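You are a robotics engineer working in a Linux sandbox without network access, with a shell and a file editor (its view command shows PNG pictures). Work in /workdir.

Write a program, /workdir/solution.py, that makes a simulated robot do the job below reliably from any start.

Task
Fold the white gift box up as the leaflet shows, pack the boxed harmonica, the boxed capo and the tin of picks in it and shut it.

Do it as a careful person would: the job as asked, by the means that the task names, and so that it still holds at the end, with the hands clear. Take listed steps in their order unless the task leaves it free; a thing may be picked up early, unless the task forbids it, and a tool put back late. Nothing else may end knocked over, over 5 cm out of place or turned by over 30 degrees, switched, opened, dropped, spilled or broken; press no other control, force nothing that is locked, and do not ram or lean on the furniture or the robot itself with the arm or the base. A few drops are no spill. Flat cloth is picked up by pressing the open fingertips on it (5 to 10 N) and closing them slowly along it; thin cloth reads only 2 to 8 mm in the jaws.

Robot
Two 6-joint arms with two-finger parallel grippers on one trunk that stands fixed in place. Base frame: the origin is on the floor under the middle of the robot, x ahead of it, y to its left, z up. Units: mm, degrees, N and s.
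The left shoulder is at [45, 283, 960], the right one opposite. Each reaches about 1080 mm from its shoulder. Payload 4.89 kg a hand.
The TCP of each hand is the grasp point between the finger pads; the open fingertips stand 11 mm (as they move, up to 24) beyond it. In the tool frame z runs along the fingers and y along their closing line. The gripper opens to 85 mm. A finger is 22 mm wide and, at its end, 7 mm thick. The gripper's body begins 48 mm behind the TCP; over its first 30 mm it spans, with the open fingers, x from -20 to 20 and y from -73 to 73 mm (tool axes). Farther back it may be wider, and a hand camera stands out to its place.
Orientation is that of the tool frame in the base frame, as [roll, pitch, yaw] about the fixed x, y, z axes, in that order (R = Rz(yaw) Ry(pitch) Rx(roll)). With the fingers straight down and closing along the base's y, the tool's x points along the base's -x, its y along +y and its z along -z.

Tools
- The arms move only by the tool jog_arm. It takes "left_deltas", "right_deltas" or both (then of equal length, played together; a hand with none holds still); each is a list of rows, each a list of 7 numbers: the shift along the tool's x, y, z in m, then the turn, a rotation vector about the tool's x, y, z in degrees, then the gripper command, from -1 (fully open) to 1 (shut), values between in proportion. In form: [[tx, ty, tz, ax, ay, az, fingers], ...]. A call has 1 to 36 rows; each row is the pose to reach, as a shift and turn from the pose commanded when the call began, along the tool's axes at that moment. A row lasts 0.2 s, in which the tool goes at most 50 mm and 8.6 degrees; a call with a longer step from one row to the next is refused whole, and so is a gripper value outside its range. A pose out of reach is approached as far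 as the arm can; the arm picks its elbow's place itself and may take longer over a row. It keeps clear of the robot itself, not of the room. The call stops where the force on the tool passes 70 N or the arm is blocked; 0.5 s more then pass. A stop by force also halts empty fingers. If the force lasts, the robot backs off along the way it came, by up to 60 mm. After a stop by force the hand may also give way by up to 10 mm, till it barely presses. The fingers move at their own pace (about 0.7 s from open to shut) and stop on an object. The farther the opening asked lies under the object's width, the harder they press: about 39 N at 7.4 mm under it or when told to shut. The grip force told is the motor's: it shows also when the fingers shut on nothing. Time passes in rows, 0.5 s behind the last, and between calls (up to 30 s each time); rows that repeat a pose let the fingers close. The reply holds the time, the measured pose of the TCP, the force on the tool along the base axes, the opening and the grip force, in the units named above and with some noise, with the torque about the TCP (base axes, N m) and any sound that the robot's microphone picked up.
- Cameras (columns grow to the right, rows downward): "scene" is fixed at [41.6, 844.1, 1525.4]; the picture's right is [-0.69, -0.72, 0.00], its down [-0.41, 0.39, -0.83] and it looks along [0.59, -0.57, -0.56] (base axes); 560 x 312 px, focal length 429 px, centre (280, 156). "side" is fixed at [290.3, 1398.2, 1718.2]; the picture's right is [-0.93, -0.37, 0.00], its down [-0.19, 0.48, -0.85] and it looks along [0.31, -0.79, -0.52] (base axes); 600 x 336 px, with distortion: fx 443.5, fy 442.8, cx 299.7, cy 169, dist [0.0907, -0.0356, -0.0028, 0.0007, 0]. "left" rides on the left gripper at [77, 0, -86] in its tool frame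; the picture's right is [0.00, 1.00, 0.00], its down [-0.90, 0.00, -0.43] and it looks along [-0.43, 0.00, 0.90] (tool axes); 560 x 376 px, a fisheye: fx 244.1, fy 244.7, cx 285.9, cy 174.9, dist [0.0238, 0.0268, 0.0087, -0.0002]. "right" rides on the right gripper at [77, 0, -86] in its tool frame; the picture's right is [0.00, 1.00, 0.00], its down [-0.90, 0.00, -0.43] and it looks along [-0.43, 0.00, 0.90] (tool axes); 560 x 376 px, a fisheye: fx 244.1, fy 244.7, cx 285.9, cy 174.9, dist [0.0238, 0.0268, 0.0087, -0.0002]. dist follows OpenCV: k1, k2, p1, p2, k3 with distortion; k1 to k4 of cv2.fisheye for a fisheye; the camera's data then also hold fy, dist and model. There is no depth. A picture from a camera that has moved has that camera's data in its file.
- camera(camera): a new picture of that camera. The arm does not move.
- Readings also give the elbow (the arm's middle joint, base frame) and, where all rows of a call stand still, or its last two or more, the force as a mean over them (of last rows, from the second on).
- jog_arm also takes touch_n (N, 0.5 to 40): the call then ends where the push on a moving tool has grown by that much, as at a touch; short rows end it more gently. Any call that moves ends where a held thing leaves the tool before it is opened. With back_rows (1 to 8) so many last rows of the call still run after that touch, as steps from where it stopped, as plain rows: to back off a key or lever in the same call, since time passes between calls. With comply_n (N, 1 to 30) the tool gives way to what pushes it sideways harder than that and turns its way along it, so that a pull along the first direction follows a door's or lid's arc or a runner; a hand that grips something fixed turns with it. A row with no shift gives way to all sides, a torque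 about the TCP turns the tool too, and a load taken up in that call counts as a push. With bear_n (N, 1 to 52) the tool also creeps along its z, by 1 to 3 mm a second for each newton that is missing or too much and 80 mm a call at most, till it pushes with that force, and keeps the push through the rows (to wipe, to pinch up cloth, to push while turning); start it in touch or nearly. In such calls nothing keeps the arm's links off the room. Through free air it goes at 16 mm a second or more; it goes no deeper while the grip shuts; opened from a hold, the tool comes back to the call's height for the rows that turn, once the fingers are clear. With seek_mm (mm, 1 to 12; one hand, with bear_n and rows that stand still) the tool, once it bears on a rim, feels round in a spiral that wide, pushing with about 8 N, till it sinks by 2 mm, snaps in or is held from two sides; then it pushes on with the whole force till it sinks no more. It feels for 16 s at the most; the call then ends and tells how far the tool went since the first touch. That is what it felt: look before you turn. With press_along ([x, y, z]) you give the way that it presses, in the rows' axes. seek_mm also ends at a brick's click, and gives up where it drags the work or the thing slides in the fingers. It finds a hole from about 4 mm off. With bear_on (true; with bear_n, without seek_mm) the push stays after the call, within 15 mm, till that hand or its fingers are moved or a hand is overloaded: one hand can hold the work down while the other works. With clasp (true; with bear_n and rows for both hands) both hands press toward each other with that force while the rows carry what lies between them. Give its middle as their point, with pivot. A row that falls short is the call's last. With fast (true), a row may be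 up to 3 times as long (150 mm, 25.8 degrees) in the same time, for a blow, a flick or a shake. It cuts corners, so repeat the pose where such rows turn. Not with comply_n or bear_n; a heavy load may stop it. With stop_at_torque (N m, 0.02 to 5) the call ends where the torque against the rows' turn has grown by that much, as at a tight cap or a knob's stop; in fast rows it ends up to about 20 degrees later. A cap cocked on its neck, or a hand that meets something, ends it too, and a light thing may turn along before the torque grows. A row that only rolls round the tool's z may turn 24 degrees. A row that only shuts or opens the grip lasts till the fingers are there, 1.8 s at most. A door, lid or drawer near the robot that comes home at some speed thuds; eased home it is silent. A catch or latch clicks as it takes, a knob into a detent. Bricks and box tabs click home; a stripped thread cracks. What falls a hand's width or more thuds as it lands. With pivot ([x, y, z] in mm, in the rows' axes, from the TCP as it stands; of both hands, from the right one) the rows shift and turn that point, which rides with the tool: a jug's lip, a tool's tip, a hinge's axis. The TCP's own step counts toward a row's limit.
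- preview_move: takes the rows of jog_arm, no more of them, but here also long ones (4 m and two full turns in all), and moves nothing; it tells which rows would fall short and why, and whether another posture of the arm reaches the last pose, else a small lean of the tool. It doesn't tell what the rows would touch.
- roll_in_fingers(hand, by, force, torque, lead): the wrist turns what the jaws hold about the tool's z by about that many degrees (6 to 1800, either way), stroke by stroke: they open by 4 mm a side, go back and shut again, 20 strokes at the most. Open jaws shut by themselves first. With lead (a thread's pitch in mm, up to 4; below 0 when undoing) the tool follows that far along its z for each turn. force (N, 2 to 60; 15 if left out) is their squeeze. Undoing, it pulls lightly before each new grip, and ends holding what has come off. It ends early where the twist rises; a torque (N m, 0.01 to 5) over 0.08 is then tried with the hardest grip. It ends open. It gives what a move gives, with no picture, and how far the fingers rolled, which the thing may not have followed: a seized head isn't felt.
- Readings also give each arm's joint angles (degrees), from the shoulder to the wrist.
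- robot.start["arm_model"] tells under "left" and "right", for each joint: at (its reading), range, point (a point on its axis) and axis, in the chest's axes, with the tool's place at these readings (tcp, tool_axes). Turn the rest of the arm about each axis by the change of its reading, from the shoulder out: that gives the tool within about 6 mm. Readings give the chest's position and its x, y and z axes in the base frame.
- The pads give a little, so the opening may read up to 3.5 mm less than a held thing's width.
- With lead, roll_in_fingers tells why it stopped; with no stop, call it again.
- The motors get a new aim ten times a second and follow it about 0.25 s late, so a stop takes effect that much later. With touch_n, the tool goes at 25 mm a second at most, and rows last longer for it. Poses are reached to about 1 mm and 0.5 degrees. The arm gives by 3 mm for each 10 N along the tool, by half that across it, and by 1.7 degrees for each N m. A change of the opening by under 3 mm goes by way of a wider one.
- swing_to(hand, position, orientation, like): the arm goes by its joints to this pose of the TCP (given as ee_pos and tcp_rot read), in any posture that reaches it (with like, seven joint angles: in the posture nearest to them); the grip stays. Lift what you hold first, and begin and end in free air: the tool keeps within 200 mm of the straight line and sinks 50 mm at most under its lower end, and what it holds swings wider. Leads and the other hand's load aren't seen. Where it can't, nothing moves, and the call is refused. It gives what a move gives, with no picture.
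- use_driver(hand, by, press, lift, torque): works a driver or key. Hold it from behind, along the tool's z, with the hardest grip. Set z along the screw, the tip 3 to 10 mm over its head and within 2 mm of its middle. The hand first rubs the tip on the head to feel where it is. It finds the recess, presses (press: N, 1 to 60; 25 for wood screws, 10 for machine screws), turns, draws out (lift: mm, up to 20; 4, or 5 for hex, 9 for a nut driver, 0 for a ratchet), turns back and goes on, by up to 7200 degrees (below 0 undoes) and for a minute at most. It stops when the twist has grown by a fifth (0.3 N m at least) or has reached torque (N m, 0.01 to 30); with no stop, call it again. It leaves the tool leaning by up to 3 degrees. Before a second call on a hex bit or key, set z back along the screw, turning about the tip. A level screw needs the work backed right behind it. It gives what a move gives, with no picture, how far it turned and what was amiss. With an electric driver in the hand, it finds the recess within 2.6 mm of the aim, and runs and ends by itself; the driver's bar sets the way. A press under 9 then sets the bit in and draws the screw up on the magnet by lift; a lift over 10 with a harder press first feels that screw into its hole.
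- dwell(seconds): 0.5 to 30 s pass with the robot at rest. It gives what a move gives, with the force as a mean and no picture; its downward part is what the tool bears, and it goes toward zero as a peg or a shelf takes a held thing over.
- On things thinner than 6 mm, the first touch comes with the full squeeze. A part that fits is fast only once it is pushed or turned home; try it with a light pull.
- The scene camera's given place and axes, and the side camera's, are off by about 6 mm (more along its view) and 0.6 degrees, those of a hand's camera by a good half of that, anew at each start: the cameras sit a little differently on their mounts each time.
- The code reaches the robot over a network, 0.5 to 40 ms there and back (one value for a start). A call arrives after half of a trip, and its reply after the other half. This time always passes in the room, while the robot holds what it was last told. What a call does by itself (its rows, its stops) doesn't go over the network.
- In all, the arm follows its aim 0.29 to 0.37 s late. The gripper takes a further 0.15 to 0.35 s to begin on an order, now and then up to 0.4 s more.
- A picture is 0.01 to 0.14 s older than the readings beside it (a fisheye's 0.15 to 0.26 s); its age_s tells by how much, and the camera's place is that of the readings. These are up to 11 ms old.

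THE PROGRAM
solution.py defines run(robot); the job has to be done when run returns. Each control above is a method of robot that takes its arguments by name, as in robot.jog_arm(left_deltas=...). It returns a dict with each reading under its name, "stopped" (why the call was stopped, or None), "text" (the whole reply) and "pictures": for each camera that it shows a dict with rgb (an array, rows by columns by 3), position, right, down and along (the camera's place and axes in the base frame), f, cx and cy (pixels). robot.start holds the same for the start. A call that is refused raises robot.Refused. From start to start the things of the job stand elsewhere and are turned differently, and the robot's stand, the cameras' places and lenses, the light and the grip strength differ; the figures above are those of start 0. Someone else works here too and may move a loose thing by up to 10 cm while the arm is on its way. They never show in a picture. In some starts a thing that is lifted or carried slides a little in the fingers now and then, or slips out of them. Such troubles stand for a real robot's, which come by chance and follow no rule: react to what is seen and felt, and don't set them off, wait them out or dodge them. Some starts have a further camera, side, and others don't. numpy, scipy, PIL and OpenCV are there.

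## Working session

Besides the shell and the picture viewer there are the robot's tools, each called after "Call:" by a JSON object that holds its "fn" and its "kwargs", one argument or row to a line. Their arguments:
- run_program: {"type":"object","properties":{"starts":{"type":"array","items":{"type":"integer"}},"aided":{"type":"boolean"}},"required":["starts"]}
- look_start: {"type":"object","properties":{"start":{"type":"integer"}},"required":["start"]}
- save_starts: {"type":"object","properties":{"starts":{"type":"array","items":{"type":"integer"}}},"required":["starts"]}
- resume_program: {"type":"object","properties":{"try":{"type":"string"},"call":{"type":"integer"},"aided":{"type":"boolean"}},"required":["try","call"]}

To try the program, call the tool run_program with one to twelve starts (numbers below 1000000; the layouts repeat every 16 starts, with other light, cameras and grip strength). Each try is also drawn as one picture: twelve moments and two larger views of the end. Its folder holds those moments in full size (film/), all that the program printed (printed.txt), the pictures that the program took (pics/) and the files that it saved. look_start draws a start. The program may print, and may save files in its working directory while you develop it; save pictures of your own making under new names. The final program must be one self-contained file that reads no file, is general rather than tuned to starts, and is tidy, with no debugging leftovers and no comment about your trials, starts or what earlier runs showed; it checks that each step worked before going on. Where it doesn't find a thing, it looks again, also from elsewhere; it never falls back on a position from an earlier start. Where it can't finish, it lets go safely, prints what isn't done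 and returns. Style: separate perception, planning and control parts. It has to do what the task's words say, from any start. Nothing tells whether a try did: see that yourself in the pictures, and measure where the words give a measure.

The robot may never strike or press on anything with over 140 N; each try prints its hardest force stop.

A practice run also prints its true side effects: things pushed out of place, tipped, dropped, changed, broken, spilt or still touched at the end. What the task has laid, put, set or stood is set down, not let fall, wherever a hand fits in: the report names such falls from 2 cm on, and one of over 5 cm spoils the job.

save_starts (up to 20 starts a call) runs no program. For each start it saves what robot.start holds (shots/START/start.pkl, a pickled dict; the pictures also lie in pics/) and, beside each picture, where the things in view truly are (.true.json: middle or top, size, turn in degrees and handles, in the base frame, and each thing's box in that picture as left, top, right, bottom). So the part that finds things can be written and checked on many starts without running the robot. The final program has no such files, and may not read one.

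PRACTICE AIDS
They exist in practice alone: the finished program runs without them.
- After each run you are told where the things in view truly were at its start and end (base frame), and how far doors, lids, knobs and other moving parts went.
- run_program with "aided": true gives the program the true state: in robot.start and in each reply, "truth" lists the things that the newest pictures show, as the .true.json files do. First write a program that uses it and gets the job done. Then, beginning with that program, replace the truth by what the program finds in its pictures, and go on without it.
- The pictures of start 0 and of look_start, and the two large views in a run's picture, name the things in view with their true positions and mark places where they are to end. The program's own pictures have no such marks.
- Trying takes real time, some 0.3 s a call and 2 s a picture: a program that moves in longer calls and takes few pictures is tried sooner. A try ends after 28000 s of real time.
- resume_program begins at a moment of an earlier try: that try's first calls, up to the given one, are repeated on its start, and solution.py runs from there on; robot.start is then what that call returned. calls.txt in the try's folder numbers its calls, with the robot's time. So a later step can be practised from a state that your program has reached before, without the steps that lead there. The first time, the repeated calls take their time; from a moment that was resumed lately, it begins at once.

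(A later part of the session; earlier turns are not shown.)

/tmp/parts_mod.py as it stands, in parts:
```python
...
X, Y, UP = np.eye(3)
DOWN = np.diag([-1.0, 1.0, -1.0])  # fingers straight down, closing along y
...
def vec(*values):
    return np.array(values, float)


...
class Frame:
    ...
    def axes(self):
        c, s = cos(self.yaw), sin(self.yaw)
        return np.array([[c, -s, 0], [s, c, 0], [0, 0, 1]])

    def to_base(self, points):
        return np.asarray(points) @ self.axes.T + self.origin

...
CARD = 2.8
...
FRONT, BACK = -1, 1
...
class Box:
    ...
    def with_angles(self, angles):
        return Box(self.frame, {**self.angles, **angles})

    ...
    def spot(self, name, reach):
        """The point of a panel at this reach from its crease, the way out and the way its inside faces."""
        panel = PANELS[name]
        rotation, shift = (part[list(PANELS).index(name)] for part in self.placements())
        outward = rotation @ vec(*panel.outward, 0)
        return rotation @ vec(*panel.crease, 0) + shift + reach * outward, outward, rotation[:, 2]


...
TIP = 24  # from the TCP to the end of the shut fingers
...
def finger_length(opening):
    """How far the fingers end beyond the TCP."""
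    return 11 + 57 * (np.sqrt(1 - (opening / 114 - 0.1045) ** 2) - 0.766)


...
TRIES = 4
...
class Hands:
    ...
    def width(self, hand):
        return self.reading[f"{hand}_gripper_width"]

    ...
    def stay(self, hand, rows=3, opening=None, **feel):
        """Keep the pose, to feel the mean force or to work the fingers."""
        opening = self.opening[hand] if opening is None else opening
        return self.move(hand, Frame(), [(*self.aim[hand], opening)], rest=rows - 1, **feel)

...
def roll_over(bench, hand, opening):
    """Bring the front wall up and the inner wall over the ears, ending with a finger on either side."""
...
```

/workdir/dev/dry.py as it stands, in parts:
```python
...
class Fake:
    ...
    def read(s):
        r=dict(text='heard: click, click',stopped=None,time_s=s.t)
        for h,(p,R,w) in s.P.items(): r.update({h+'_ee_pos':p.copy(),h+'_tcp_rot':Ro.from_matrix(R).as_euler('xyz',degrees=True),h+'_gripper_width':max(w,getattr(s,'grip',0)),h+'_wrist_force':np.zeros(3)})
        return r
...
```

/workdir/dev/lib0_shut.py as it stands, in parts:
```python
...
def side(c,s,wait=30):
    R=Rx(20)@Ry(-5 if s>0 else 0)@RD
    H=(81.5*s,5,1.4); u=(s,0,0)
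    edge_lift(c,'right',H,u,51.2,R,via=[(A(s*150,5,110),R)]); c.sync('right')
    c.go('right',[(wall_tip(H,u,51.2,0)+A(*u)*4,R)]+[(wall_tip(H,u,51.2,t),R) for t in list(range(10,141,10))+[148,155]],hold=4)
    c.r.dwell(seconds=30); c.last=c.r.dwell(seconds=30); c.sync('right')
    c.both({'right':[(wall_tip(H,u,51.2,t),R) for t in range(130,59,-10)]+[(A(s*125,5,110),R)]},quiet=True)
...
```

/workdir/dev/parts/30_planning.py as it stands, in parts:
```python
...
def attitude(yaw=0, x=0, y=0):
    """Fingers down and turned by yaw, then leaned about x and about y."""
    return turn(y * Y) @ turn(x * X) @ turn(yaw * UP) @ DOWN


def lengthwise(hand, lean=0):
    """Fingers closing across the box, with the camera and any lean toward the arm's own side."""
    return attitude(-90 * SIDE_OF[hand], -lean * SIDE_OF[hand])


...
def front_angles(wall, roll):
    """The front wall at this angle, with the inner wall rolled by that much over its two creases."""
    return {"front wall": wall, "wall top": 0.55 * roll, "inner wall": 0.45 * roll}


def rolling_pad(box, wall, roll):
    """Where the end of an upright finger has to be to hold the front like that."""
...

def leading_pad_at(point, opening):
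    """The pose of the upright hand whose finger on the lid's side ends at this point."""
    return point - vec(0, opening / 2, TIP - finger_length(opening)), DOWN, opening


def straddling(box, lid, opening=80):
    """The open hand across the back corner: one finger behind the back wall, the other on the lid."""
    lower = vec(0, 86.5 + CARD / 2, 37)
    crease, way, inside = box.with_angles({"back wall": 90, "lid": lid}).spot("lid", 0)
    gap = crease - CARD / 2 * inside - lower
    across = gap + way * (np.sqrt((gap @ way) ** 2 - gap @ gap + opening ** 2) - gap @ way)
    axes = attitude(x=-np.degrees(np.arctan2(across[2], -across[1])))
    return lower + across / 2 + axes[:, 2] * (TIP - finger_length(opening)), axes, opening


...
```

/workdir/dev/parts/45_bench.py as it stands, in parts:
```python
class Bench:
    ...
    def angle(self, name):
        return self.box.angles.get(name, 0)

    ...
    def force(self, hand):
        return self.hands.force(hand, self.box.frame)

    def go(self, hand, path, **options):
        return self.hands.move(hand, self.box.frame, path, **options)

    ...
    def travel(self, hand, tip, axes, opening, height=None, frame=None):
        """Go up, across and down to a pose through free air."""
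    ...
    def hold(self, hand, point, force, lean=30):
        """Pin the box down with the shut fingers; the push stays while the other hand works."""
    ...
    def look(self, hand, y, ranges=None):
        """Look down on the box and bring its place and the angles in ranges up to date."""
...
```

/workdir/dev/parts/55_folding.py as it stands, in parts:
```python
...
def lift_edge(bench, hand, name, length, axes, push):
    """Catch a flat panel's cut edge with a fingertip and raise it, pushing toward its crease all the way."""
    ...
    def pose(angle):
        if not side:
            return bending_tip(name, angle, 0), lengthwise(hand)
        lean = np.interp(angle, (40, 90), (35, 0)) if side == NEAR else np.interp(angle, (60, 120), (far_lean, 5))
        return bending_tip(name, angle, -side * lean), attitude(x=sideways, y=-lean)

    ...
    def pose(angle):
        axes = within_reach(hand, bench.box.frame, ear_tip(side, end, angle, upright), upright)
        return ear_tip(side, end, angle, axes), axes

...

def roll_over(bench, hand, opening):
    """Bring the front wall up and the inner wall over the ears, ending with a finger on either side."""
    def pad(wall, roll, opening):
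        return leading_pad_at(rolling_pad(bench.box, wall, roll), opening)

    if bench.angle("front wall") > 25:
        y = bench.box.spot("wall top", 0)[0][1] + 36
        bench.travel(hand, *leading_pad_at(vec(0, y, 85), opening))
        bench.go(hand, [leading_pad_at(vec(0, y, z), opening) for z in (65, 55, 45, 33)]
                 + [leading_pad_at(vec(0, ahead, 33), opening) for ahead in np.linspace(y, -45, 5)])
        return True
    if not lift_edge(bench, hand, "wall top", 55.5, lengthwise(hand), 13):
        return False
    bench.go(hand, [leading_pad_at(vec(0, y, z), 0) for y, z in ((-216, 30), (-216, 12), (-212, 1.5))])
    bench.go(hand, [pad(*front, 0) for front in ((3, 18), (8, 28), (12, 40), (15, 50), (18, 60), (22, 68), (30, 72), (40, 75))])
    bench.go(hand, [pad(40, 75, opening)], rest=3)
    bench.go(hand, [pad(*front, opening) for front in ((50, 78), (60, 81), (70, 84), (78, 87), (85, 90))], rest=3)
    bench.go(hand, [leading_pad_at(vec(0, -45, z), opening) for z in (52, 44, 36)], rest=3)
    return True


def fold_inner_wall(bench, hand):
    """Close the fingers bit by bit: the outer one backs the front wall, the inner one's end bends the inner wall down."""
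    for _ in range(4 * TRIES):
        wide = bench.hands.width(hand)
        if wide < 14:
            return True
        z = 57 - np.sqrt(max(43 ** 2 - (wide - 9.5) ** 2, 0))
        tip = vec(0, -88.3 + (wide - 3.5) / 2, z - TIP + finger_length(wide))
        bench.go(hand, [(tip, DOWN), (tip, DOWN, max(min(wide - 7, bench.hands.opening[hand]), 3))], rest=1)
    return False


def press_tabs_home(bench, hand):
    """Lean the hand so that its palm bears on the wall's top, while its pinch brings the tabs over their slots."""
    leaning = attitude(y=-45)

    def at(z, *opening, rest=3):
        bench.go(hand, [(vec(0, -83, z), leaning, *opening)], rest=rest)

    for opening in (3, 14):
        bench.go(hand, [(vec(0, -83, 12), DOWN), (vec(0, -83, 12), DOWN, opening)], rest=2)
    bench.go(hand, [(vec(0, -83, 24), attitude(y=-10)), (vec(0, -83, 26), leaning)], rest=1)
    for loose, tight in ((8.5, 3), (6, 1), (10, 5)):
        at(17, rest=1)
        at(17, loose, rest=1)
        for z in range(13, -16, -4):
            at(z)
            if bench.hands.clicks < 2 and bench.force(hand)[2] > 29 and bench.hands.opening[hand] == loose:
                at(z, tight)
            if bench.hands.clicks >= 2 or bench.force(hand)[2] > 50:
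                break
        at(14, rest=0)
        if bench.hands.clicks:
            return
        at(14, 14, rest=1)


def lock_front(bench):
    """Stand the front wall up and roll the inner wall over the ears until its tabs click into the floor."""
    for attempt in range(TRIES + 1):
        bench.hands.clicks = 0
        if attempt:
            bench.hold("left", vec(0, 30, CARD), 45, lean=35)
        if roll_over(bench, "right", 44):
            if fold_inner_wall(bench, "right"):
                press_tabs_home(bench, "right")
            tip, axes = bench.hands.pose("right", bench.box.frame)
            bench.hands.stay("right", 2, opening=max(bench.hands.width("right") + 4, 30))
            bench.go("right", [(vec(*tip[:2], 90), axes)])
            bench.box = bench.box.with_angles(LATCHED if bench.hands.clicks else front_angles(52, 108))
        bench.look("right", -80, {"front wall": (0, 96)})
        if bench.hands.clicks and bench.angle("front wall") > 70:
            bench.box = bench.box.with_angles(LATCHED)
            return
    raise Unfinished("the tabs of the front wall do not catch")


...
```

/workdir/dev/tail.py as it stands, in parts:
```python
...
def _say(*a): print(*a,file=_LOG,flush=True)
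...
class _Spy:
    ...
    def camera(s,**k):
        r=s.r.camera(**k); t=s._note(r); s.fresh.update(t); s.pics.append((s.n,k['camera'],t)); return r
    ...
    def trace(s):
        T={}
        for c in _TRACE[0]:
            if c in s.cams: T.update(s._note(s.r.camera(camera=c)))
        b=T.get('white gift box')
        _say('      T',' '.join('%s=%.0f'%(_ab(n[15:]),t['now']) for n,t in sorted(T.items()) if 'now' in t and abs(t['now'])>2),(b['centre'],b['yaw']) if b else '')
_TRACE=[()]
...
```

```bash
cd /workdir && cat > dev/x1.py <<'EOF'
_SIDE=True
def _x(bench):
    S=bench.hands.robot; hand='right'
    bench.hands.clicks=0
    roll_over(bench,hand,44)
    _TRACE[0]=('side','scene'); S.trace()
    for _ in range(8):
        wide = bench.hands.width(hand)
        if wide < 14: break
        z = 57 - np.sqrt(max(43 ** 2 - (wide - 9.5) ** 2, 0))
        tip = vec(0, -88.3 + (wide - 3.5) / 2, z - TIP + finger_length(wide))
        bench.go(hand, [(tip, DOWN), (tip, DOWN, max(min(wide - 7, bench.hands.opening[hand]), 3))], rest=1)
    S.camera(camera='right'); S.camera(camera='left')
    _say('lifting')
    for dz in (5,8,11,14):
        bench.go(hand, [(tip+dz*UP, DOWN)], rest=2)
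    S.camera(camera='right')
STEPS=[('x',_x)]*10; _TO=_FROM=0
EOF
X=x1.py dev/b 048_start10 4 4; grep -n LOOK runs/048_start10/log.txt | head -8 | cut -c1-200
```

```text
resume /workdir/runs/048_start10 step 4 call 73
27:LOOK #36 (667.7 -109.3 0.2) err(-0.3 -0.3 0.2) 226/0.97 
33:LOOK #43 (671.3 -109.9 0.6) err(0.3 -0.9 0.6) 255/0.88 nbe=-17/-26 nfe=-17/-26 ns=93/91
49:LOOK #61 (669.6 -110.1 -0.1) err(-0.4 -0.1 -0.1) 264/0.77 fbe=-17/-13 ffe=-16/-13 fs=90/88 nbe=-17/-26 nfe=-17/-26 ns=94/91
56:LOOK #67 (670.0 -110.2 -0.0) err(-0.0 -0.2 -0.0) 306/0.84 fbe=-17/-13 ffe=83/82 fs=89/85 nbe=-17/-26 nfe=-18/-26 ns=93/91
62:LOOK #73 (670.3 -110.2 -0.1) err(0.3 -0.2 -0.1) 339/0.87 fbe=-17/-13 ffe=83/82 fs=88/85 nbe=-17/-26 nfe=85/85 ns=91/88
101:LOOK #111 (670.9 -110.7 -0.1) err(-0.1 -1.7 -0.1) 207/0.71 fbe=-17/-13 ffe=83/85 fs=87/88 fw=49/50 iw=48/53 nbe=-17/-26 nfe=85/87 ns=93/90 wt=58/54
164:LOOK #174 (670.9 -110.7 -0.1) err(-6.1 -80.7 4.9) 84/0.23 45/0.12 60/0.26 fbe=-17/-13 ffe=83/82 fs=87/86 fw=52/22 iw=49/5 nbe=-17/-26 nfe=85/85 ns=93/90 wt=59/95
166:LOOK #176 (670.9 -110.7 -0.1) err(-6.1 -80.7 4.9) 53/0.15 112/0.31 89/0.30 fbe=-17/-13 ffe=83/82 fs=87/86 fw=52/22 iw=49/5 nbe=-17/-26 nfe=85/85 ns=93/90 wt=59/95
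```

Call:
{"fn": "resume_program", "kwargs": {
  "try": "runs/048_start10",
  "call": 73,
  "aided": true
}}

```text
start 10: the program ran to its end; ended at 313 s after 65 calls; force stops 0; side effects: fan box is still touched; fan box front is still touched; fan box inner is still touched; picture: runs/049_start10/film.png
truly, at the start (base frame, mm): white gift box middle [753.0, -176.0, 741.0], turned -14.0 degrees; boxed harmonica middle [745.0, 370.0, 750.0], turned 90.0 degrees; white gift box inside top [754.0, -175.0, 743.0], turned -14.0 degrees; boxed capo middle [724.0, -469.0, 749.0], turned -179.0 degrees; tin of picks middle [614.0, 300.0, 748.0], turned 21.0 degrees; white gift box left front ear middle [621.0, -259.0, 741.0], turned to -0.0 degrees (shut 90.0, open 0.0); white gift box inner wall middle [711.0, -343.0, 741.0], turned to -0.0 degrees (shut 90.0, open 0.0); white gift box wall top middle [718.0, -315.0, 741.0], turned to -0.0 degrees (shut 90.0, open 0.0); white gift box front wall middle [725.0, -286.0, 741.0], turned to -0.0 degrees (shut 90.0, open 0.0); white gift box left side middle [649.0, -149.0, 741.0], turned to -0.0 degrees (shut 90.0, open 0.0); white gift box lid flap middle [834.0, 138.0, 741.0], turned to -0.0 degrees (shut 90.0, open 0.0); white gift box left lid wing middle [714.0, 66.0, 741.0], turned to 0.0 degrees (shut 90.0, open 0.0); white gift box lid middle [808.0, 38.0, 741.0], turned to 0.0 degrees (shut 90.0, open 0.0); white gift box right front ear middle [830.0, -312.0, 741.0], turned to -0.0 degrees (shut 90.0, open 0.0); white gift box left back ear middle [676.0, -40.0, 741.0], turned to 0.0 degrees (shut 90.0, open 0.0); yellow t-shirt middle [950.0, 444.0, 775.0], its own corners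 (two of the hem, then the upper outer ends) [[945.0, 363.0, 742.0], [927.0, 439.0, 741.0], [1048.0, 460.0, 741.0], [877.0, 383.0, 743.0]], the middle of its top edge [1002.0, 536.0, 742.0], 17% lying open
truly, at the end (base frame, mm): white gift box middle [671.0, -109.0, 741.0], turned 0.0 degrees; boxed harmonica middle [745.0, 370.0, 750.0], turned 90.0 degrees; white gift box inside top [671.0, -108.0, 743.0], turned 0.0 degrees; boxed capo middle [724.0, -469.0, 749.0], turned -179.0 degrees; tin of picks middle [614.0, 300.0, 748.0], turned 21.0 degrees; white gift box wall top middle [671.0, -192.0, 797.0], turned to 54.9 degrees (shut 90.0, open 0.0); white gift box inner wall middle [671.0, -188.0, 772.0], turned to 120.8 degrees (shut 90.0, open 0.0); white gift box front wall middle [671.0, -196.0, 768.0], turned to 90.4 degrees (shut 90.0, open 0.0); white gift box left front ear middle [618.0, -192.0, 769.0], turned to 89.9 degrees (shut 90.0, open 0.0); white gift box right front ear middle [724.0, -192.0, 769.0], turned to 89.9 degrees (shut 90.0, open 0.0); white gift box back wall middle [671.0, 4.0, 742.0], turned to 0.5 degrees (shut 90.0, open 0.0); white gift box right side middle [753.0, -109.0, 768.0], turned to 87.8 degrees (shut 90.0, open 0.0); white gift box left side middle [588.0, -109.0, 768.0], turned to 87.9 degrees (shut 90.0, open 0.0); white gift box right back ear middle [760.0, 2.0, 768.0], turned to -13.1 degrees (shut 90.0, open 0.0); white gift box left back ear middle [576.0, 0.0, 767.0], turned to -26.1 degrees (shut 90.0, open 0.0); white gift box lid middle [671.0, 112.0, 742.0], turned to -0.5 degrees (shut 90.0, open 0.0)
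truly, parts that move: white gift box left front ear turns from 90 (shut) to 0 (open) degrees: -0 at the start, -49 to 159.1 on the way, 89.9 at the end; white gift box inner wall turns from 90 (shut) to 0 (open) degrees: -0 at the start, -0 to 127.3 on the way, 120.8 at the end; white gift box wall top turns from 90 (shut) to 0 (open) degrees: -0 at the start, -0 to 56.5 on the way, 54.9 at the end; white gift box front wall turns from 90 (shut) to 0 (open) degrees: -0 at the start, -0.1 to 90.5 on the way, 90.4 at the end; white gift box left side turns from 90 (shut) to 0 (open) degrees: -0 at the start, -0 to 151.9 on the way, 87.9 at the end; white gift box lid flap turns from 90 (shut) to 0 (open) degrees: -0 at the start, -0 to -0 on the way, 0 at the end; white gift box left lid wing turns from 90 (shut) to 0 (open) degrees: 0 at the start, 0 to 0 on the way, 0 at the end; white gift box lid turns from 90 (shut) to 0 (open) degrees: 0 at the start, -0.5 to 0 on the way, -0.5 at the end
OK 0:313s
```

```bash
cd /workdir && tail -42 runs/049_start10/log.txt | cut -c1-200; ls runs/049_start10/pics | tail
```

```text
  #80 275.5 r [  -0.7 -206.5   11.3] F[ -1.  -11.9   0.6] w0
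  #81 276.9 r [  -0.4 -204.3   17.4] F[ -1.6 -14.1   2. ] w0
  #82 278.3 r [  -0.6 -202.3   23.7] F[ -0.2 -12.2   2.6] w0
  #83 279.7 r [  -0.3 -199.1   29.7] F[ -0.7 -11.4   3.9] w0
  #84 281.1 r [  -0.7 -194.6   35.5] F[  0.2 -11.5   5.8] w0
  #85 282.6 r [  -0.7 -187.3   38.7] F[ 0.1 -6.2  2.6] w0
  #86 283.6 r [  -1.3 -214.5   10.3] F[ 0.3  0.8 -0.1] w0
  #87 286.8 r [  -0.7 -212.9    0.3] F[ 0.2 -1.4  0. ] w0
  #88 289.0 r [  -0.2 -125.8   72.1] F[ 0.6 -2.8  1.1] w0
  #89 290.5 r [  -0.1 -147.4   69.2] F[-0.1 -2.5  1.5] w44
  #90 292.7 r [ -0.3 -76.5  63.3] F[ 0.9 -0.3  2.6] w44
  #91 294.5 r [ -1.8 -67.6  34.9] F[0.3 0.6 2.5] w44
      T fw=89 iw=103 nbe=-26 nfe=90 ns=87 fbe=-13 ffe=89 fs=83 wt=20 ([671.0, -109.0, 741.0], 0.0)
  #94 296.2 r [ -1.3 -68.6  30. ] F[0.3 3.4 1.6] w38
      T fw=89 iw=112 nbe=-26 nfe=90 ns=87 fbe=-13 ffe=90 fs=84 wt=20 ([671.0, -109.0, 741.0], 0.0)
  #97 297.9 r [ -1.3 -71.1  26.4] F[-1.   3.2  5. ] w32
      T fw=90 iw=117 nbe=-26 nfe=90 ns=87 fbe=-13 ffe=90 fs=85 wt=24 ([671.0, -109.0, 741.0], 0.0)
  #100 299.1 r [ -0.8 -72.7  23.5] F[ 0.1  0.7 -0.8] w28 stopped in row 2 (right hand): the held thing left the tool
      T fw=90 iw=119 nbe=-26 nfe=90 ns=87 fbe=-13 ffe=90 fs=86 wt=28 ([671.0, -109.0, 741.0], 0.0)
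  #103 300.5 r [ -0.1 -76.   21.9] F[-4.  -5.4  5.7] w22
      T fw=90 iw=125 nbe=-26 nfe=90 ns=87 fbe=-13 ffe=90 fs=86 wt=33 ([671.0, -109.0, 741.0], 0.0)
  #106 301.4 r [  0.2 -73.4  20.8] F[-0.3  0.8  1.5] w27 stopped in row 1 (right hand): the held thing left the tool
      T fw=90 iw=127 nbe=-26 nfe=90 ns=87 fbe=-13 ffe=90 fs=87 wt=24 ([671.0, -109.0, 741.0], 0.0)
  #109 302.4 r [  0.3 -78.4  18.3] F[-1.3  4.1  5.3] w17
      T fw=90 iw=124 nbe=-26 nfe=90 ns=87 fbe=-13 ffe=90 fs=87 wt=42 ([671.0, -109.0, 741.0], 0.0)
  #112 303.6 r [  0.5 -80.7  15.8] F[-0.1  1.2 -0.2] w12 stopped in row 2 (right hand): the held thing left the tool
      T fw=90 iw=122 nbe=-26 nfe=90 ns=88 fbe=-13 ffe=90 fs=87 wt=52 ([671.0, -109.0, 741.0], 0.0)
  #115 305.1 r [  0.5 -81.4  15.8] F[ 3.7  1.5 -0.2] w11
      T fw=90 iw=121 nbe=-26 nfe=90 ns=88 fbe=-13 ffe=90 fs=88 wt=55 ([671.0, -109.0, 741.0], 0.0)
lifting
  #120 306.4 r [ -0.4 -81.3  19.1] F[ 1.5  2.7 -5.2] w11 stopped in row 3 (right hand): the held thing left the tool
      T fw=90 iw=121 nbe=-26 nfe=90 ns=88 fbe=-13 ffe=90 fs=88 wt=56 ([671.0, -109.0, 741.0], 0.0)
  #123 307.3 r [ -0.4 -81.4  19.1] F[-0.8  1.4  0.9] w10
      T fw=90 iw=121 nbe=-26 nfe=90 ns=88 fbe=-13 ffe=90 fs=88 wt=56 ([671.0, -109.0, 741.0], 0.0)
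  #126 309.2 r [  0.  -80.9  21.3] F[-0.8  3.9 -0.3] w12
      T fw=90 iw=122 nbe=-26 nfe=90 ns=88 fbe=-13 ffe=90 fs=88 wt=53 ([671.0, -109.0, 741.0], 0.0)
  #129 310.5 r [ -0.3 -81.2  23.5] F[-0.7  2.1 -4. ] w11
      T fw=90 iw=121 nbe=-26 nfe=90 ns=88 fbe=-13 ffe=90 fs=88 wt=55 ([671.0, -109.0, 741.0], 0.0)
  #132 311.9 r [ -0.1 -81.5  26.9] F[ 1.   1.4 -5.5] w11 stopped in row 3 (right hand): the held thing left the tool
      T fw=90 iw=121 nbe=-26 nfe=90 ns=88 fbe=-13 ffe=90 fs=88 wt=55 ([671.0, -109.0, 741.0], 0.0)
  #135 312.8 r [ -0.1 -81.5  26.9] F[ 0.3  3.2 -4.5] w11
      T fw=90 iw=121 nbe=-26 nfe=90 ns=88 fbe=-13 ffe=90 fs=88 wt=55 ([671.0, -109.0, 741.0], 0.0)
156_side.json
156_side.png
157_scene.json
157_scene.png
159_side.json
159_side.png
160_scene.json
160_scene.png
161_right.json
161_right.png
```

```bash
cd /workdir && cat > dev/x1.py <<'EOF'
_SIDE=True; _MID=True
def _x(bench):
    S=bench.hands.robot; hand='right'; fr=bench.box.frame
    tip=vec(0,-81.05,15.1)
    bench.hands.aim[hand]=(fr.to_base(tip),fr.axes@DOWN); bench.hands.opening[hand]=11
    _TRACE[0]=('side','scene'); S.trace()
    S.camera(camera='right'); S.camera(camera='left')
    _say('lifting')
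    for dz in (4,7,10,13,16):
        bench.go(hand, [(tip+dz*UP, DOWN)], rest=3)
    bench.go(hand, [(tip+16*UP, DOWN,3)], rest=3)
    S.camera(camera='right')
STEPS=[('x',_x)]*10; _TO=_FROM=0
EOF
X=x1.py dev/b 048_start10 4 4; sed -n 95,103p runs/048_start10/calls.txt | cut -c1-200
```

```text
resume /workdir/runs/048_start10 step 4 call 73
95 302.9 s jog_arm
96 304.7 s jog_arm
97 306.5 s jog_arm
98 307.7 s jog_arm
99 308.9 s jog_arm
100 310.1 s jog_arm
101 311.4 s jog_arm
102 312.6 s jog_arm
103 313.8 s jog_arm
```

Call:
{"fn": "resume_program", "kwargs": {
  "try": "runs/048_start10",
  "call": 99,
  "aided": true
}}

```text
start 10: the program ran to its end; ended at 320 s after 24 calls; force stops 0; side effects: fan box is still touched; fan box front is still touched; fan box inner is still touched; picture: runs/050_start10/film.png
truly, at the start (base frame, mm): white gift box middle [753.0, -176.0, 741.0], turned -14.0 degrees; boxed harmonica middle [745.0, 370.0, 750.0], turned 90.0 degrees; white gift box inside top [754.0, -175.0, 743.0], turned -14.0 degrees; boxed capo middle [724.0, -469.0, 749.0], turned -179.0 degrees; tin of picks middle [614.0, 300.0, 748.0], turned 21.0 degrees; white gift box left front ear middle [621.0, -259.0, 741.0], turned to -0.0 degrees (shut 90.0, open 0.0); white gift box inner wall middle [711.0, -343.0, 741.0], turned to -0.0 degrees (shut 90.0, open 0.0); white gift box wall top middle [718.0, -315.0, 741.0], turned to -0.0 degrees (shut 90.0, open 0.0); white gift box front wall middle [725.0, -286.0, 741.0], turned to -0.0 degrees (shut 90.0, open 0.0); white gift box left side middle [649.0, -149.0, 741.0], turned to -0.0 degrees (shut 90.0, open 0.0); white gift box lid flap middle [834.0, 138.0, 741.0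], turned to -0.0 degrees (shut 90.0, open 0.0); white gift box left lid wing middle [714.0, 66.0, 741.0], turned to 0.0 degrees (shut 90.0, open 0.0); white gift box lid middle [808.0, 38.0, 741.0], turned to 0.0 degrees (shut 90.0, open 0.0); white gift box right front ear middle [830.0, -312.0, 741.0], turned to -0.0 degrees (shut 90.0, open 0.0); white gift box left back ear middle [676.0, -40.0, 741.0], turned to 0.0 degrees (shut 90.0, open 0.0); yellow t-shirt middle [950.0, 444.0, 775.0], its own corners (two of the hem, then the upper outer ends) [[945.0, 363.0, 742.0], [927.0, 439.0, 741.0], [1048.0, 460.0, 741.0], [877.0, 383.0, 743.0]], the middle of its top edge [1002.0, 536.0, 742.0], 17% lying open
truly, at the end (base frame, mm): white gift box middle [671.0, -109.0, 741.0], turned 0.0 degrees; boxed harmonica middle [745.0, 370.0, 750.0], turned 90.0 degrees; white gift box inside top [671.0, -107.0, 743.0], turned 0.0 degrees; boxed capo middle [724.0, -469.0, 749.0], turned -179.0 degrees; tin of picks middle [614.0, 300.0, 748.0], turned 21.0 degrees; white gift box wall top middle [671.0, -192.0, 796.0], turned to 68.9 degrees (shut 90.0, open 0.0); white gift box inner wall middle [671.0, -189.0, 771.0], turned to 111.1 degrees (shut 90.0, open 0.0); white gift box front wall middle [671.0, -196.0, 768.0], turned to 90.4 degrees (shut 90.0, open 0.0); white gift box left front ear middle [619.0, -192.0, 768.0], turned to 89.9 degrees (shut 90.0, open 0.0); white gift box back wall middle [671.0, 4.0, 742.0], turned to 0.5 degrees (shut 90.0, open 0.0); white gift box right side middle [753.0, -109.0, 768.0], turned to 89.6 degrees (shut 90.0, open 0.0); white gift box left side middle [589.0, -109.0, 768.0], turned to 89.9 degrees (shut 90.0, open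 0.0); white gift box right back ear middle [759.0, 3.0, 768.0], turned to -13.1 degrees (shut 90.0, open 0.0); white gift box left back ear middle [577.0, 1.0, 768.0], turned to -26.0 degrees (shut 90.0, open 0.0); white gift box lid middle [671.0, 112.0, 742.0], turned to -0.5 degrees (shut 90.0, open 0.0); white gift box right lid wing middle [769.0, 115.0, 742.0], turned to -0.0 degrees (shut 90.0, open 0.0)
truly, parts that move: white gift box left front ear turns from 90 (shut) to 0 (open) degrees: -0 at the start, -0 to 92.6 on the way, 89.9 at the end; white gift box inner wall turns from 90 (shut) to 0 (open) degrees: -0 at the start, -0 to 111.1 on the way, 111.1 at the end; white gift box wall top turns from 90 (shut) to 0 (open) degrees: -0 at the start, -0 to 96.7 on the way, 68.9 at the end; white gift box front wall turns from 90 (shut) to 0 (open) degrees: -0 at the start, -0.1 to 90.4 on the way, 90.4 at the end; white gift box left side turns from 90 (shut) to 0 (open) degrees: -0 at the start, -0 to 90 on the way, 89.9 at the end; white gift box lid flap turns from 90 (shut) to 0 (open) degrees: -0 at the start, -0 to -0 on the way, -0 at the end; white gift box left lid wing turns from 90 (shut) to 0 (open) degrees: 0 at the start, 0 to 0 on the way, 0 at the end; white gift box lid turns from 90 (shut) to 0 (open) degrees: 0 at the start, -0.5 to 0 on the way, -0.5 at the end
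OK 0:320s
```

```bash
cd /workdir && cat runs/050_start10/log.txt | cut -c1-200; ls runs/050_start10/pics | tail -32 | tr '\n' ' '
```

```text
== 0 x
      T fw=89 iw=80 nbe=-26 nfe=90 ns=90 fbe=-13 ffe=90 fs=90 wt=85 ([671.0, -109.0, 741.0], 0.0)
lifting
  #79 311.1 r [  0.6 -79.   21.5] F[0.2 2.9 5.6] w17
      T fw=89 iw=88 nbe=-26 nfe=90 ns=90 fbe=-13 fs=90 wt=80 ([671.0, -109.0, 741.0], 0.0)
  #82 312.6 r [  0.6 -79.4  21.5] F[ 2.   3.7 -0.1] w16
      T fw=89 iw=90 nbe=-26 nfe=90 ns=90 fbe=-13 fs=90 wt=78 ([671.0, -109.0, 741.0], 0.0)
  #85 314.7 r [  0.6 -80.7  22.2] F[ 1.9  2.1 -5.2] w13
      T fw=89 iw=101 nbe=-26 nfe=90 ns=90 fbe=-13 fs=90 wt=72 ([671.0, -109.0, 741.0], 0.0)
  #88 316.2 r [  0.4 -81.2  26.6] F[-0.1 -3.  -6.6] w12
      T fw=90 iw=103 nbe=-26 nfe=90 ns=90 fbe=-13 fs=90 wt=71 ([671.0, -109.0, 741.0], 0.0)
  #91 317.7 r [  0.8 -81.3  30.5] F[-0.6 -2.9 -5.8] w12
      T fw=90 iw=104 nbe=-26 nfe=90 ns=90 fbe=-13 fs=90 wt=71 ([671.0, -109.0, 741.0], 0.0)
  #94 320.0 r [  0.9 -82.1  30.9] F[-0.5 -5.1 -3.9] w9
      T fw=90 iw=111 nbe=-26 nfe=90 ns=90 fbe=-13 fs=90 wt=69 ([671.0, -109.0, 741.0], 0.0)
127_scene.json 127_scene.png 128_right.json 128_right.png 129_left.json 129_left.png 131_side.json 131_side.png 132_scene.json 132_scene.png 134_side.json 134_side.png 135_scene.json 135_scene.png 137_side.json 137_side.png 138_scene.json 138_scene.png 140_side.json 140_side.png 141_scene.json 141_scene.png 143_side.json 143_side.png 144_scene.json 144_scene.png 146_side.json 146_side.png 147_scene.json 147_scene.png 148_right.json 148_right.png 
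```

```bash
cd /workdir && python3 - <<'EOF'
import re
p='dev/parts/30_planning.py'; s=open(p).read()
old=s[s.index('def leading_pad_at'):s.index('def straddling')]
new='''def pad_at(end, point, opening, axes=DOWN):
    """The pose of the hand whose finger toward the box's front or back ends at this point."""
    return point + axes @ vec(0, -end * opening / 2, TIP - finger_length(opening)), axes, opening


'''
s=s.replace(old,new); open(p,'w').write(s)
p='dev/parts/55_folding.py'; s=open(p).read()
old=s[s.index('def roll_over'):s.index('def press_tabs_home')]
new='''def roll_over(bench, hand, opening):
    """Bring the flat front wall up and the inner wall over the ears, with a finger on either side."""
    def pad(wall, roll, opening):
        return pad_at(BACK, rolling_pad(bench.box, wall, roll), opening)

    if not lift_edge(bench, hand, "wall top", 55.5, lengthwise(hand), 13):
        return False
    bench.go(hand, [pad_at(BACK, vec(0, y, z), 0) for y, z in ((-216, 30), (-216, 12), (-212, 1.5))])
    bench.go(hand, [pad(*front, 0) for front in ((3, 18), (8, 28), (12, 40), (15, 50), (18, 60), (22, 68), (30, 72), (40, 75))])
    bench.go(hand, [pad(40, 75, opening)], rest=3)
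    return bench.go(hand, [pad(*front, opening) for front in ((50, 78), (60, 81), (70, 84), (78, 87), (85, 90))], rest=3)


def push_upright(bench, hand, opening):
    """Stand a front wall that has sprung back up again; the leaning hand keeps one finger over the inner wall."""
    top = bench.box.spot("wall top", 0)[0][1]

    def pad(y, z, lean):
        return pad_at(FRONT, vec(0, y, z), opening, attitude(x=lean))

    bench.travel(hand, *pad(top - 22, 55, 35))
    return bench.go(hand, [pad(top - 14, 33, 35), pad(-105, 36, 35), pad(-89, 42, 25), pad(-89, 46, 10)], speed=60, rest=3)


def fold_inner_wall(bench, hand, opening):
    """Close the fingers bit by bit: the outer one backs the front wall, the inner one's end bends the inner wall down."""
    bench.go(hand, [pad_at(BACK, vec(0, -45, z), opening) for z in (52, 44, 36)], rest=3)
    wide = np.inf
    for _ in range(5 * TRIES):
        before, wide = wide, bench.hands.width(hand)
        if wide < 14 or bench.force(hand)[2] > 25:
            return wide < 14
        z = 57 - np.sqrt(max(43 ** 2 - (wide - 9.5) ** 2, 0)) - TIP + finger_length(wide)
        if wide < 24 and before - wide < 2.5:  # the tabs rub on the floor
            z = min(bench.tip(hand)[2] + 3, 26)
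        tip = vec(0, -88.3 + (wide - 3.5) / 2, z)
        bench.go(hand, [(tip, DOWN), (tip, DOWN, max(min(wide - 7, bench.hands.opening[hand]), 3))], rest=1)
    return False


'''
s=s.replace(old,new)
s=s.replace('''        if roll_over(bench, "right", 44):
            if fold_inner_wall(bench, "right"):
''','''        if (push_upright if bench.angle("front wall") > 25 else roll_over)(bench, "right", 44):
            if fold_inner_wall(bench, "right", 44):
''')
open(p,'w').write(s)
EOF
grep -n leading_pad dev/parts/*.py
cat > dev/x1.py <<'EOF'
_SIDE=True; _MID=True
def _x(bench):
    S=bench.hands.robot; hand='right'; fr=bench.box.frame
    tip=vec(0,-81.05,15.1)
    bench.hands.aim[hand]=(fr.to_base(tip),fr.axes@DOWN); bench.hands.opening[hand]=11
    bench.hands.opening['left']=0
    # give up here, as the old code did, then retry
    tip, axes = bench.hands.pose("right", bench.box.frame)
    bench.hands.stay("right", 2, opening=30)
    bench.go("right", [(vec(*tip[:2], 90), axes)])
    bench.box = bench.box.with_angles(front_angles(52, 108))
    bench.look("right", -80, {"front wall": (0, 96)})
    bench.hold("left", vec(0, 30, CARD), 45, lean=35)
    _TRACE[0]=('side',); S.trace()
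    lock_front(bench)
STEPS=[('x',_x)]*10; _TO=_FROM=0
EOF
X=x1.py dev/b 048_start10 4 4
```

```text
resume /workdir/runs/048_start10 step 4 call 73
```

Call:
{"fn": "resume_program", "kwargs": {
  "try": "runs/048_start10",
  "call": 99,
  "aided": true
}}

```text
start 10: the program ran to its end; ended at 370 s after 56 calls; force stops 0; side effects: fan box is still touched; picture: runs/051_start10/film.png
truly, at the start (base frame, mm): white gift box middle [753.0, -176.0, 741.0], turned -14.0 degrees; boxed harmonica middle [745.0, 370.0, 750.0], turned 90.0 degrees; white gift box inside top [754.0, -175.0, 743.0], turned -14.0 degrees; boxed capo middle [724.0, -469.0, 749.0], turned -179.0 degrees; tin of picks middle [614.0, 300.0, 748.0], turned 21.0 degrees; white gift box left front ear middle [621.0, -259.0, 741.0], turned to -0.0 degrees (shut 90.0, open 0.0); white gift box inner wall middle [711.0, -343.0, 741.0], turned to -0.0 degrees (shut 90.0, open 0.0); white gift box wall top middle [718.0, -315.0, 741.0], turned to -0.0 degrees (shut 90.0, open 0.0); white gift box front wall middle [725.0, -286.0, 741.0], turned to -0.0 degrees (shut 90.0, open 0.0); white gift box left side middle [649.0, -149.0, 741.0], turned to -0.0 degrees (shut 90.0, open 0.0); white gift box lid flap middle [834.0, 138.0, 741.0], turned to -0.0 degrees (shut 90.0, open 0.0); white gift box left lid wing middle [714.0, 66.0, 741.0], turned to 0.0 degrees (shut 90.0, open 0.0); white gift box lid middle [808.0, 38.0, 741.0], turned to 0.0 degrees (shut 90.0, open 0.0); white gift box right front ear middle [830.0, -312.0, 741.0], turned to -0.0 degrees (shut 90.0, open 0.0); white gift box left back ear middle [676.0, -40.0, 741.0], turned to 0.0 degrees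 (shut 90.0, open 0.0); yellow t-shirt middle [950.0, 444.0, 775.0], its own corners (two of the hem, then the upper outer ends) [[945.0, 363.0, 742.0], [927.0, 439.0, 741.0], [1048.0, 460.0, 741.0], [877.0, 383.0, 743.0]], the middle of its top edge [1002.0, 536.0, 742.0], 17% lying open
truly, at the end (base frame, mm): white gift box middle [671.0, -109.0, 741.0], turned 0.0 degrees; boxed harmonica middle [745.0, 370.0, 750.0], turned 90.0 degrees; white gift box inside top [671.0, -108.0, 743.0], turned 0.0 degrees; boxed capo middle [724.0, -469.0, 749.0], turned -179.0 degrees; tin of picks middle [614.0, 300.0, 748.0], turned 21.0 degrees; white gift box back wall middle [672.0, 4.0, 742.0], turned to 0.4 degrees (shut 90.0, open 0.0); white gift box right side middle [753.0, -110.0, 768.0], turned to 88.8 degrees (shut 90.0, open 0.0); white gift box left side middle [589.0, -109.0, 768.0], turned to 89.5 degrees (shut 90.0, open 0.0); white gift box right back ear middle [760.0, 2.0, 768.0], turned to -13.0 degrees (shut 90.0, open 0.0); white gift box left back ear middle [577.0, 1.0, 768.0], turned to -26.0 degrees (shut 90.0, open 0.0); white gift box inner wall middle [670.0, -189.0, 769.0], turned to 96.9 degrees (shut 90.0, open 0.0); white gift box wall top middle [670.0, -193.0, 795.0], turned to 82.3 degrees (shut 90.0, open 0.0); white gift box front wall middle [670.0, -196.0, 768.0], turned to 89.5 degrees (shut 90.0, open 0.0); white gift box lid middle [672.0, 112.0, 742.0], turned to -0.4 degrees (shut 90.0, open 0.0); white gift box right lid wing middle [770.0, 115.0, 742.0], turned to -0.0 degrees (shut 90.0, open 0.0); white gift box left lid wing middle [574.0, 116.0, 742.0], turned to -0.0 degrees (shut 90.0, open 0.0)
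truly, parts that move: white gift box left front ear turns from 90 (shut) to 0 (open) degrees: -0 at the start, -0 to 89.5 on the way, 87.2 at the end; white gift box inner wall turns from 90 (shut) to 0 (open) degrees: -0 at the start, -0 to 101.6 on the way, 96.9 at the end; white gift box wall top turns from 90 (shut) to 0 (open) degrees: -0 at the start, -0 to 84.7 on the way, 82.3 at the end; white gift box front wall turns from 90 (shut) to 0 (open) degrees: -0 at the start, -0 to 89.9 on the way, 89.5 at the end; white gift box left side turns from 90 (shut) to 0 (open) degrees: -0 at the start, -0 to 90 on the way, 89.5 at the end; white gift box lid flap turns from 90 (shut) to 0 (open) degrees: -0 at the start, -0 to -0 on the way, -0 at the end; white gift box left lid wing turns from 90 (shut) to 0 (open) degrees: 0 at the start, 0 to 0 on the way, -0 at the end; white gift box lid turns from 90 (shut) to 0 (open) degrees: 0 at the start, -0.5 to 0 on the way, -0.4 at the end
OK 0:370s
```

```bash
cd /workdir && cat runs/051_start10/log.txt | cut -c1-200
```

```text
== 0 x
  #75 311.2 r [  0.7 -78.2  21.6] F[-0.5  1.1  1.1] w30
  #76 312.2 r [  1.9 -80.   82.2] F[-0.1 -1.2 -0.6] w30
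  #77 315.7 r [ -1.6 -78.8 160.9] F[-0.2 -0.2 -0. ] w85
LOOK #78 (669.8 -109.8 -0.2) err(-1.2 -0.8 -0.2) 185/0.63 fbe=-17/-13 ffe=83/? fs=86/88 fw=48/-0 iw=47/46 nbe=-17/-26 nfe=85/? ns=91/90 wt=58/54
  #79 317.3 l [-0.8 28.5 31.2] F[-0.1 -0.6 -0.3] w0
  #80 320.0 r [  -0.9 -158.1  163. ] F[-0.  -0.2  0.1] w85
  #81 322.0 l [-1.4 31.8 29.3] F[-0.9  0.1 -0.4] w0
  #82 324.1 l [ 0.2 31.1  9. ] F[0.1 0.  1.1] w0 stopped in row 7 (left hand): TOUCH
  #83 328.1 l [ 0.4 30.8  8.4] F[-9.5  4.6 39.6] w0
      T fw=50 iw=46 nbe=-26 ns=90 fbe=-13 fs=88 wt=54 ([670.0, -109.0, 741.0], 0.0)
  #85 332.8 r [  -0.6 -124.3   67.6] F[-1.2 -0.3  0.5] w44
      T fw=50 iw=46 nbe=-26 ns=90 fbe=-13 fs=88 wt=54 ([670.0, -109.0, 741.0], 0.0)
  #87 335.8 r [ -0.2 -67.3  47.7] F[ 0.2 -2.  -0.8] w44
      T fw=87 iw=47 nbe=-26 ns=90 fbe=-13 fs=86 wt=55 ([670.0, -109.0, 741.0], 0.0)
  #89 337.9 r [ -0.5 -67.4  35. ] F[ 0.7 -1.   1.1] w44
      T fw=87 iw=55 nbe=-26 ns=90 fbe=-13 fs=87 wt=67 ([670.0, -109.0, 741.0], 0.0)
  #91 340.1 r [ -0.5 -68.6  30.2] F[-1.  -4.4  2. ] w38
      T fw=90 iw=60 nbe=-26 ns=90 fbe=-13 fs=88 wt=70 ([670.0, -109.0, 741.0], 0.0)
  #93 342.3 r [  0.4 -74.2  24.5] F[-1.  -4.   1.6] w31 stopped in row 3 (right hand): the held thing left the tool
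      T fw=88 iw=67 nbe=-26 ns=90 fbe=-13 fs=88 wt=80 ([670.0, -109.0, 741.0], 0.0)
  #95 343.1 r [ -0.3 -72.4  23.9] F[ 1.9 -0.1  1.3] w31
      T fw=89 iw=66 nbe=-26 ns=90 fbe=-13 fs=88 wt=79 ([670.0, -109.0, 741.0], 0.0)
  #97 344.8 r [  0.4 -75.4  19.8] F[ 0.3 -0.6  1. ] w25
      T fw=89 iw=73 nbe=-26 ns=90 fbe=-13 fs=89 wt=83 ([670.0, -109.0, 741.0], 0.0)
  #99 346.0 r [  0.6 -78.1  17. ] F[-0.3 -1.4  0.7] w19 stopped in row 2 (right hand): the held thing left the tool
      T fw=89 iw=82 nbe=-26 ns=90 fbe=-13 fs=89 wt=83 ([670.0, -109.0, 741.0], 0.0)
  #101 347.5 r [ -0.6 -77.6  16. ] F[-1.9 -2.   0.4] w20
      T fw=89 iw=82 nbe=-26 ns=90 fbe=-13 fs=89 wt=83 ([670.0, -109.0, 741.0], 0.0)
  #103 349.7 r [ -0.4 -79.6  16.6] F[-2.8 -2.   3.3] w16
      T fw=89 iw=96 nbe=-26 ns=90 fbe=-13 fs=89 wt=75 ([670.0, -109.0, 741.0], 0.0)
  #105 352.0 r [  0.1 -82.5  14.6] F[-2.7 -3.2  3.6] w10 stopped in row 3 (right hand): the held thing left the tool
      T fw=90 iw=102 nbe=-26 ns=90 fbe=-13 fs=89 wt=78 ([671.0, -109.0, 741.0], 0.0)
  #107 352.9 r [  0.2 -82.2  14.7] F[ 1.  -5.8  0.4] w10
      T fw=90 iw=101 nbe=-26 ns=90 fbe=-13 fs=89 wt=78 ([671.0, -109.0, 741.0], 0.0)
  #109 354.8 r [  0.1 -82.7  14.2] F[ 1.1 -4.7  4.5] w9 heard: click, click
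      T fw=90 iw=100 nbe=-26 ns=90 fbe=-13 fs=89 wt=81 ([671.0, -109.0, 741.0], 0.0)
  #111 356.8 r [ -0.5 -81.2  11.6] F[ 0.5 -1.5  1.3] w14
      T fw=90 iw=98 nbe=-26 ns=90 fbe=-13 fs=89 wt=81 ([671.0, -109.0, 741.0], 0.0)
  #113 359.1 r [ -0.  -81.   26.3] F[ 0.3 -0.3  0.6] w14
      T fw=90 iw=98 nbe=-26 ns=90 fbe=-13 fs=89 wt=81 ([671.0, -109.0, 741.0], 0.0)
  #115 360.1 r [  0.4 -81.4  16.7] F[-0.6  0.7 -0.1] w14
      T fw=90 iw=98 nbe=-26 ns=90 fbe=-13 fs=89 wt=81 ([671.0, -109.0, 741.0], 0.0)
  #117 361.6 r [ -0.4 -82.5  16.6] F[-1.3 -3.2  0.5] w10
      T fw=90 iw=98 nbe=-26 ns=90 fbe=-13 fs=89 wt=81 ([671.0, -109.0, 741.0], 0.0)
  #119 363.1 r [ -0.  -82.9  14. ] F[-0.6 -2.4  4.6] w10
      T fw=90 iw=98 nbe=-26 ns=90 fbe=-13 fs=89 wt=82 ([671.0, -109.0, 741.0], 0.0)
  #121 363.9 r [ -0.  -82.9  14. ] F[-0.6 -3.2  1.1] w10
      T fw=90 iw=98 nbe=-26 ns=90 fbe=-13 fs=89 wt=82 ([671.0, -109.0, 741.0], 0.0)
  #123 365.4 r [ -0.4 -81.8  13.9] F[ 0.1 -0.6  0.2] w30
      T fw=90 iw=97 nbe=-26 ns=90 fbe=-13 fs=89 wt=82 ([671.0, -109.0, 741.0], 0.0)
  #125 366.4 r [  0.9 -83.2  90. ] F[0.6 0.  0.3] w30
      T fw=90 iw=97 nbe=-26 ns=90 fbe=-13 fs=89 wt=82 ([671.0, -109.0, 741.0], 0.0)
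  #127 370.1 r [ -0.4 -79.2 160.5] F[-0.1 -0.2  0.2] w85
      T fw=90 iw=97 nbe=-26 ns=90 fbe=-13 fs=89 wt=82 ([671.0, -109.0, 741.0], 0.0)
LOOK #129 (670.5 -109.4 -0.4) err(-0.5 -0.4 -0.4) 247/0.73 fbe=-17/-13 ffe=90/? fs=88/89 fw=89/-0 iw=100/97 nbe=-17/-26 nfe=90/? ns=89/90 wt=78/82
```

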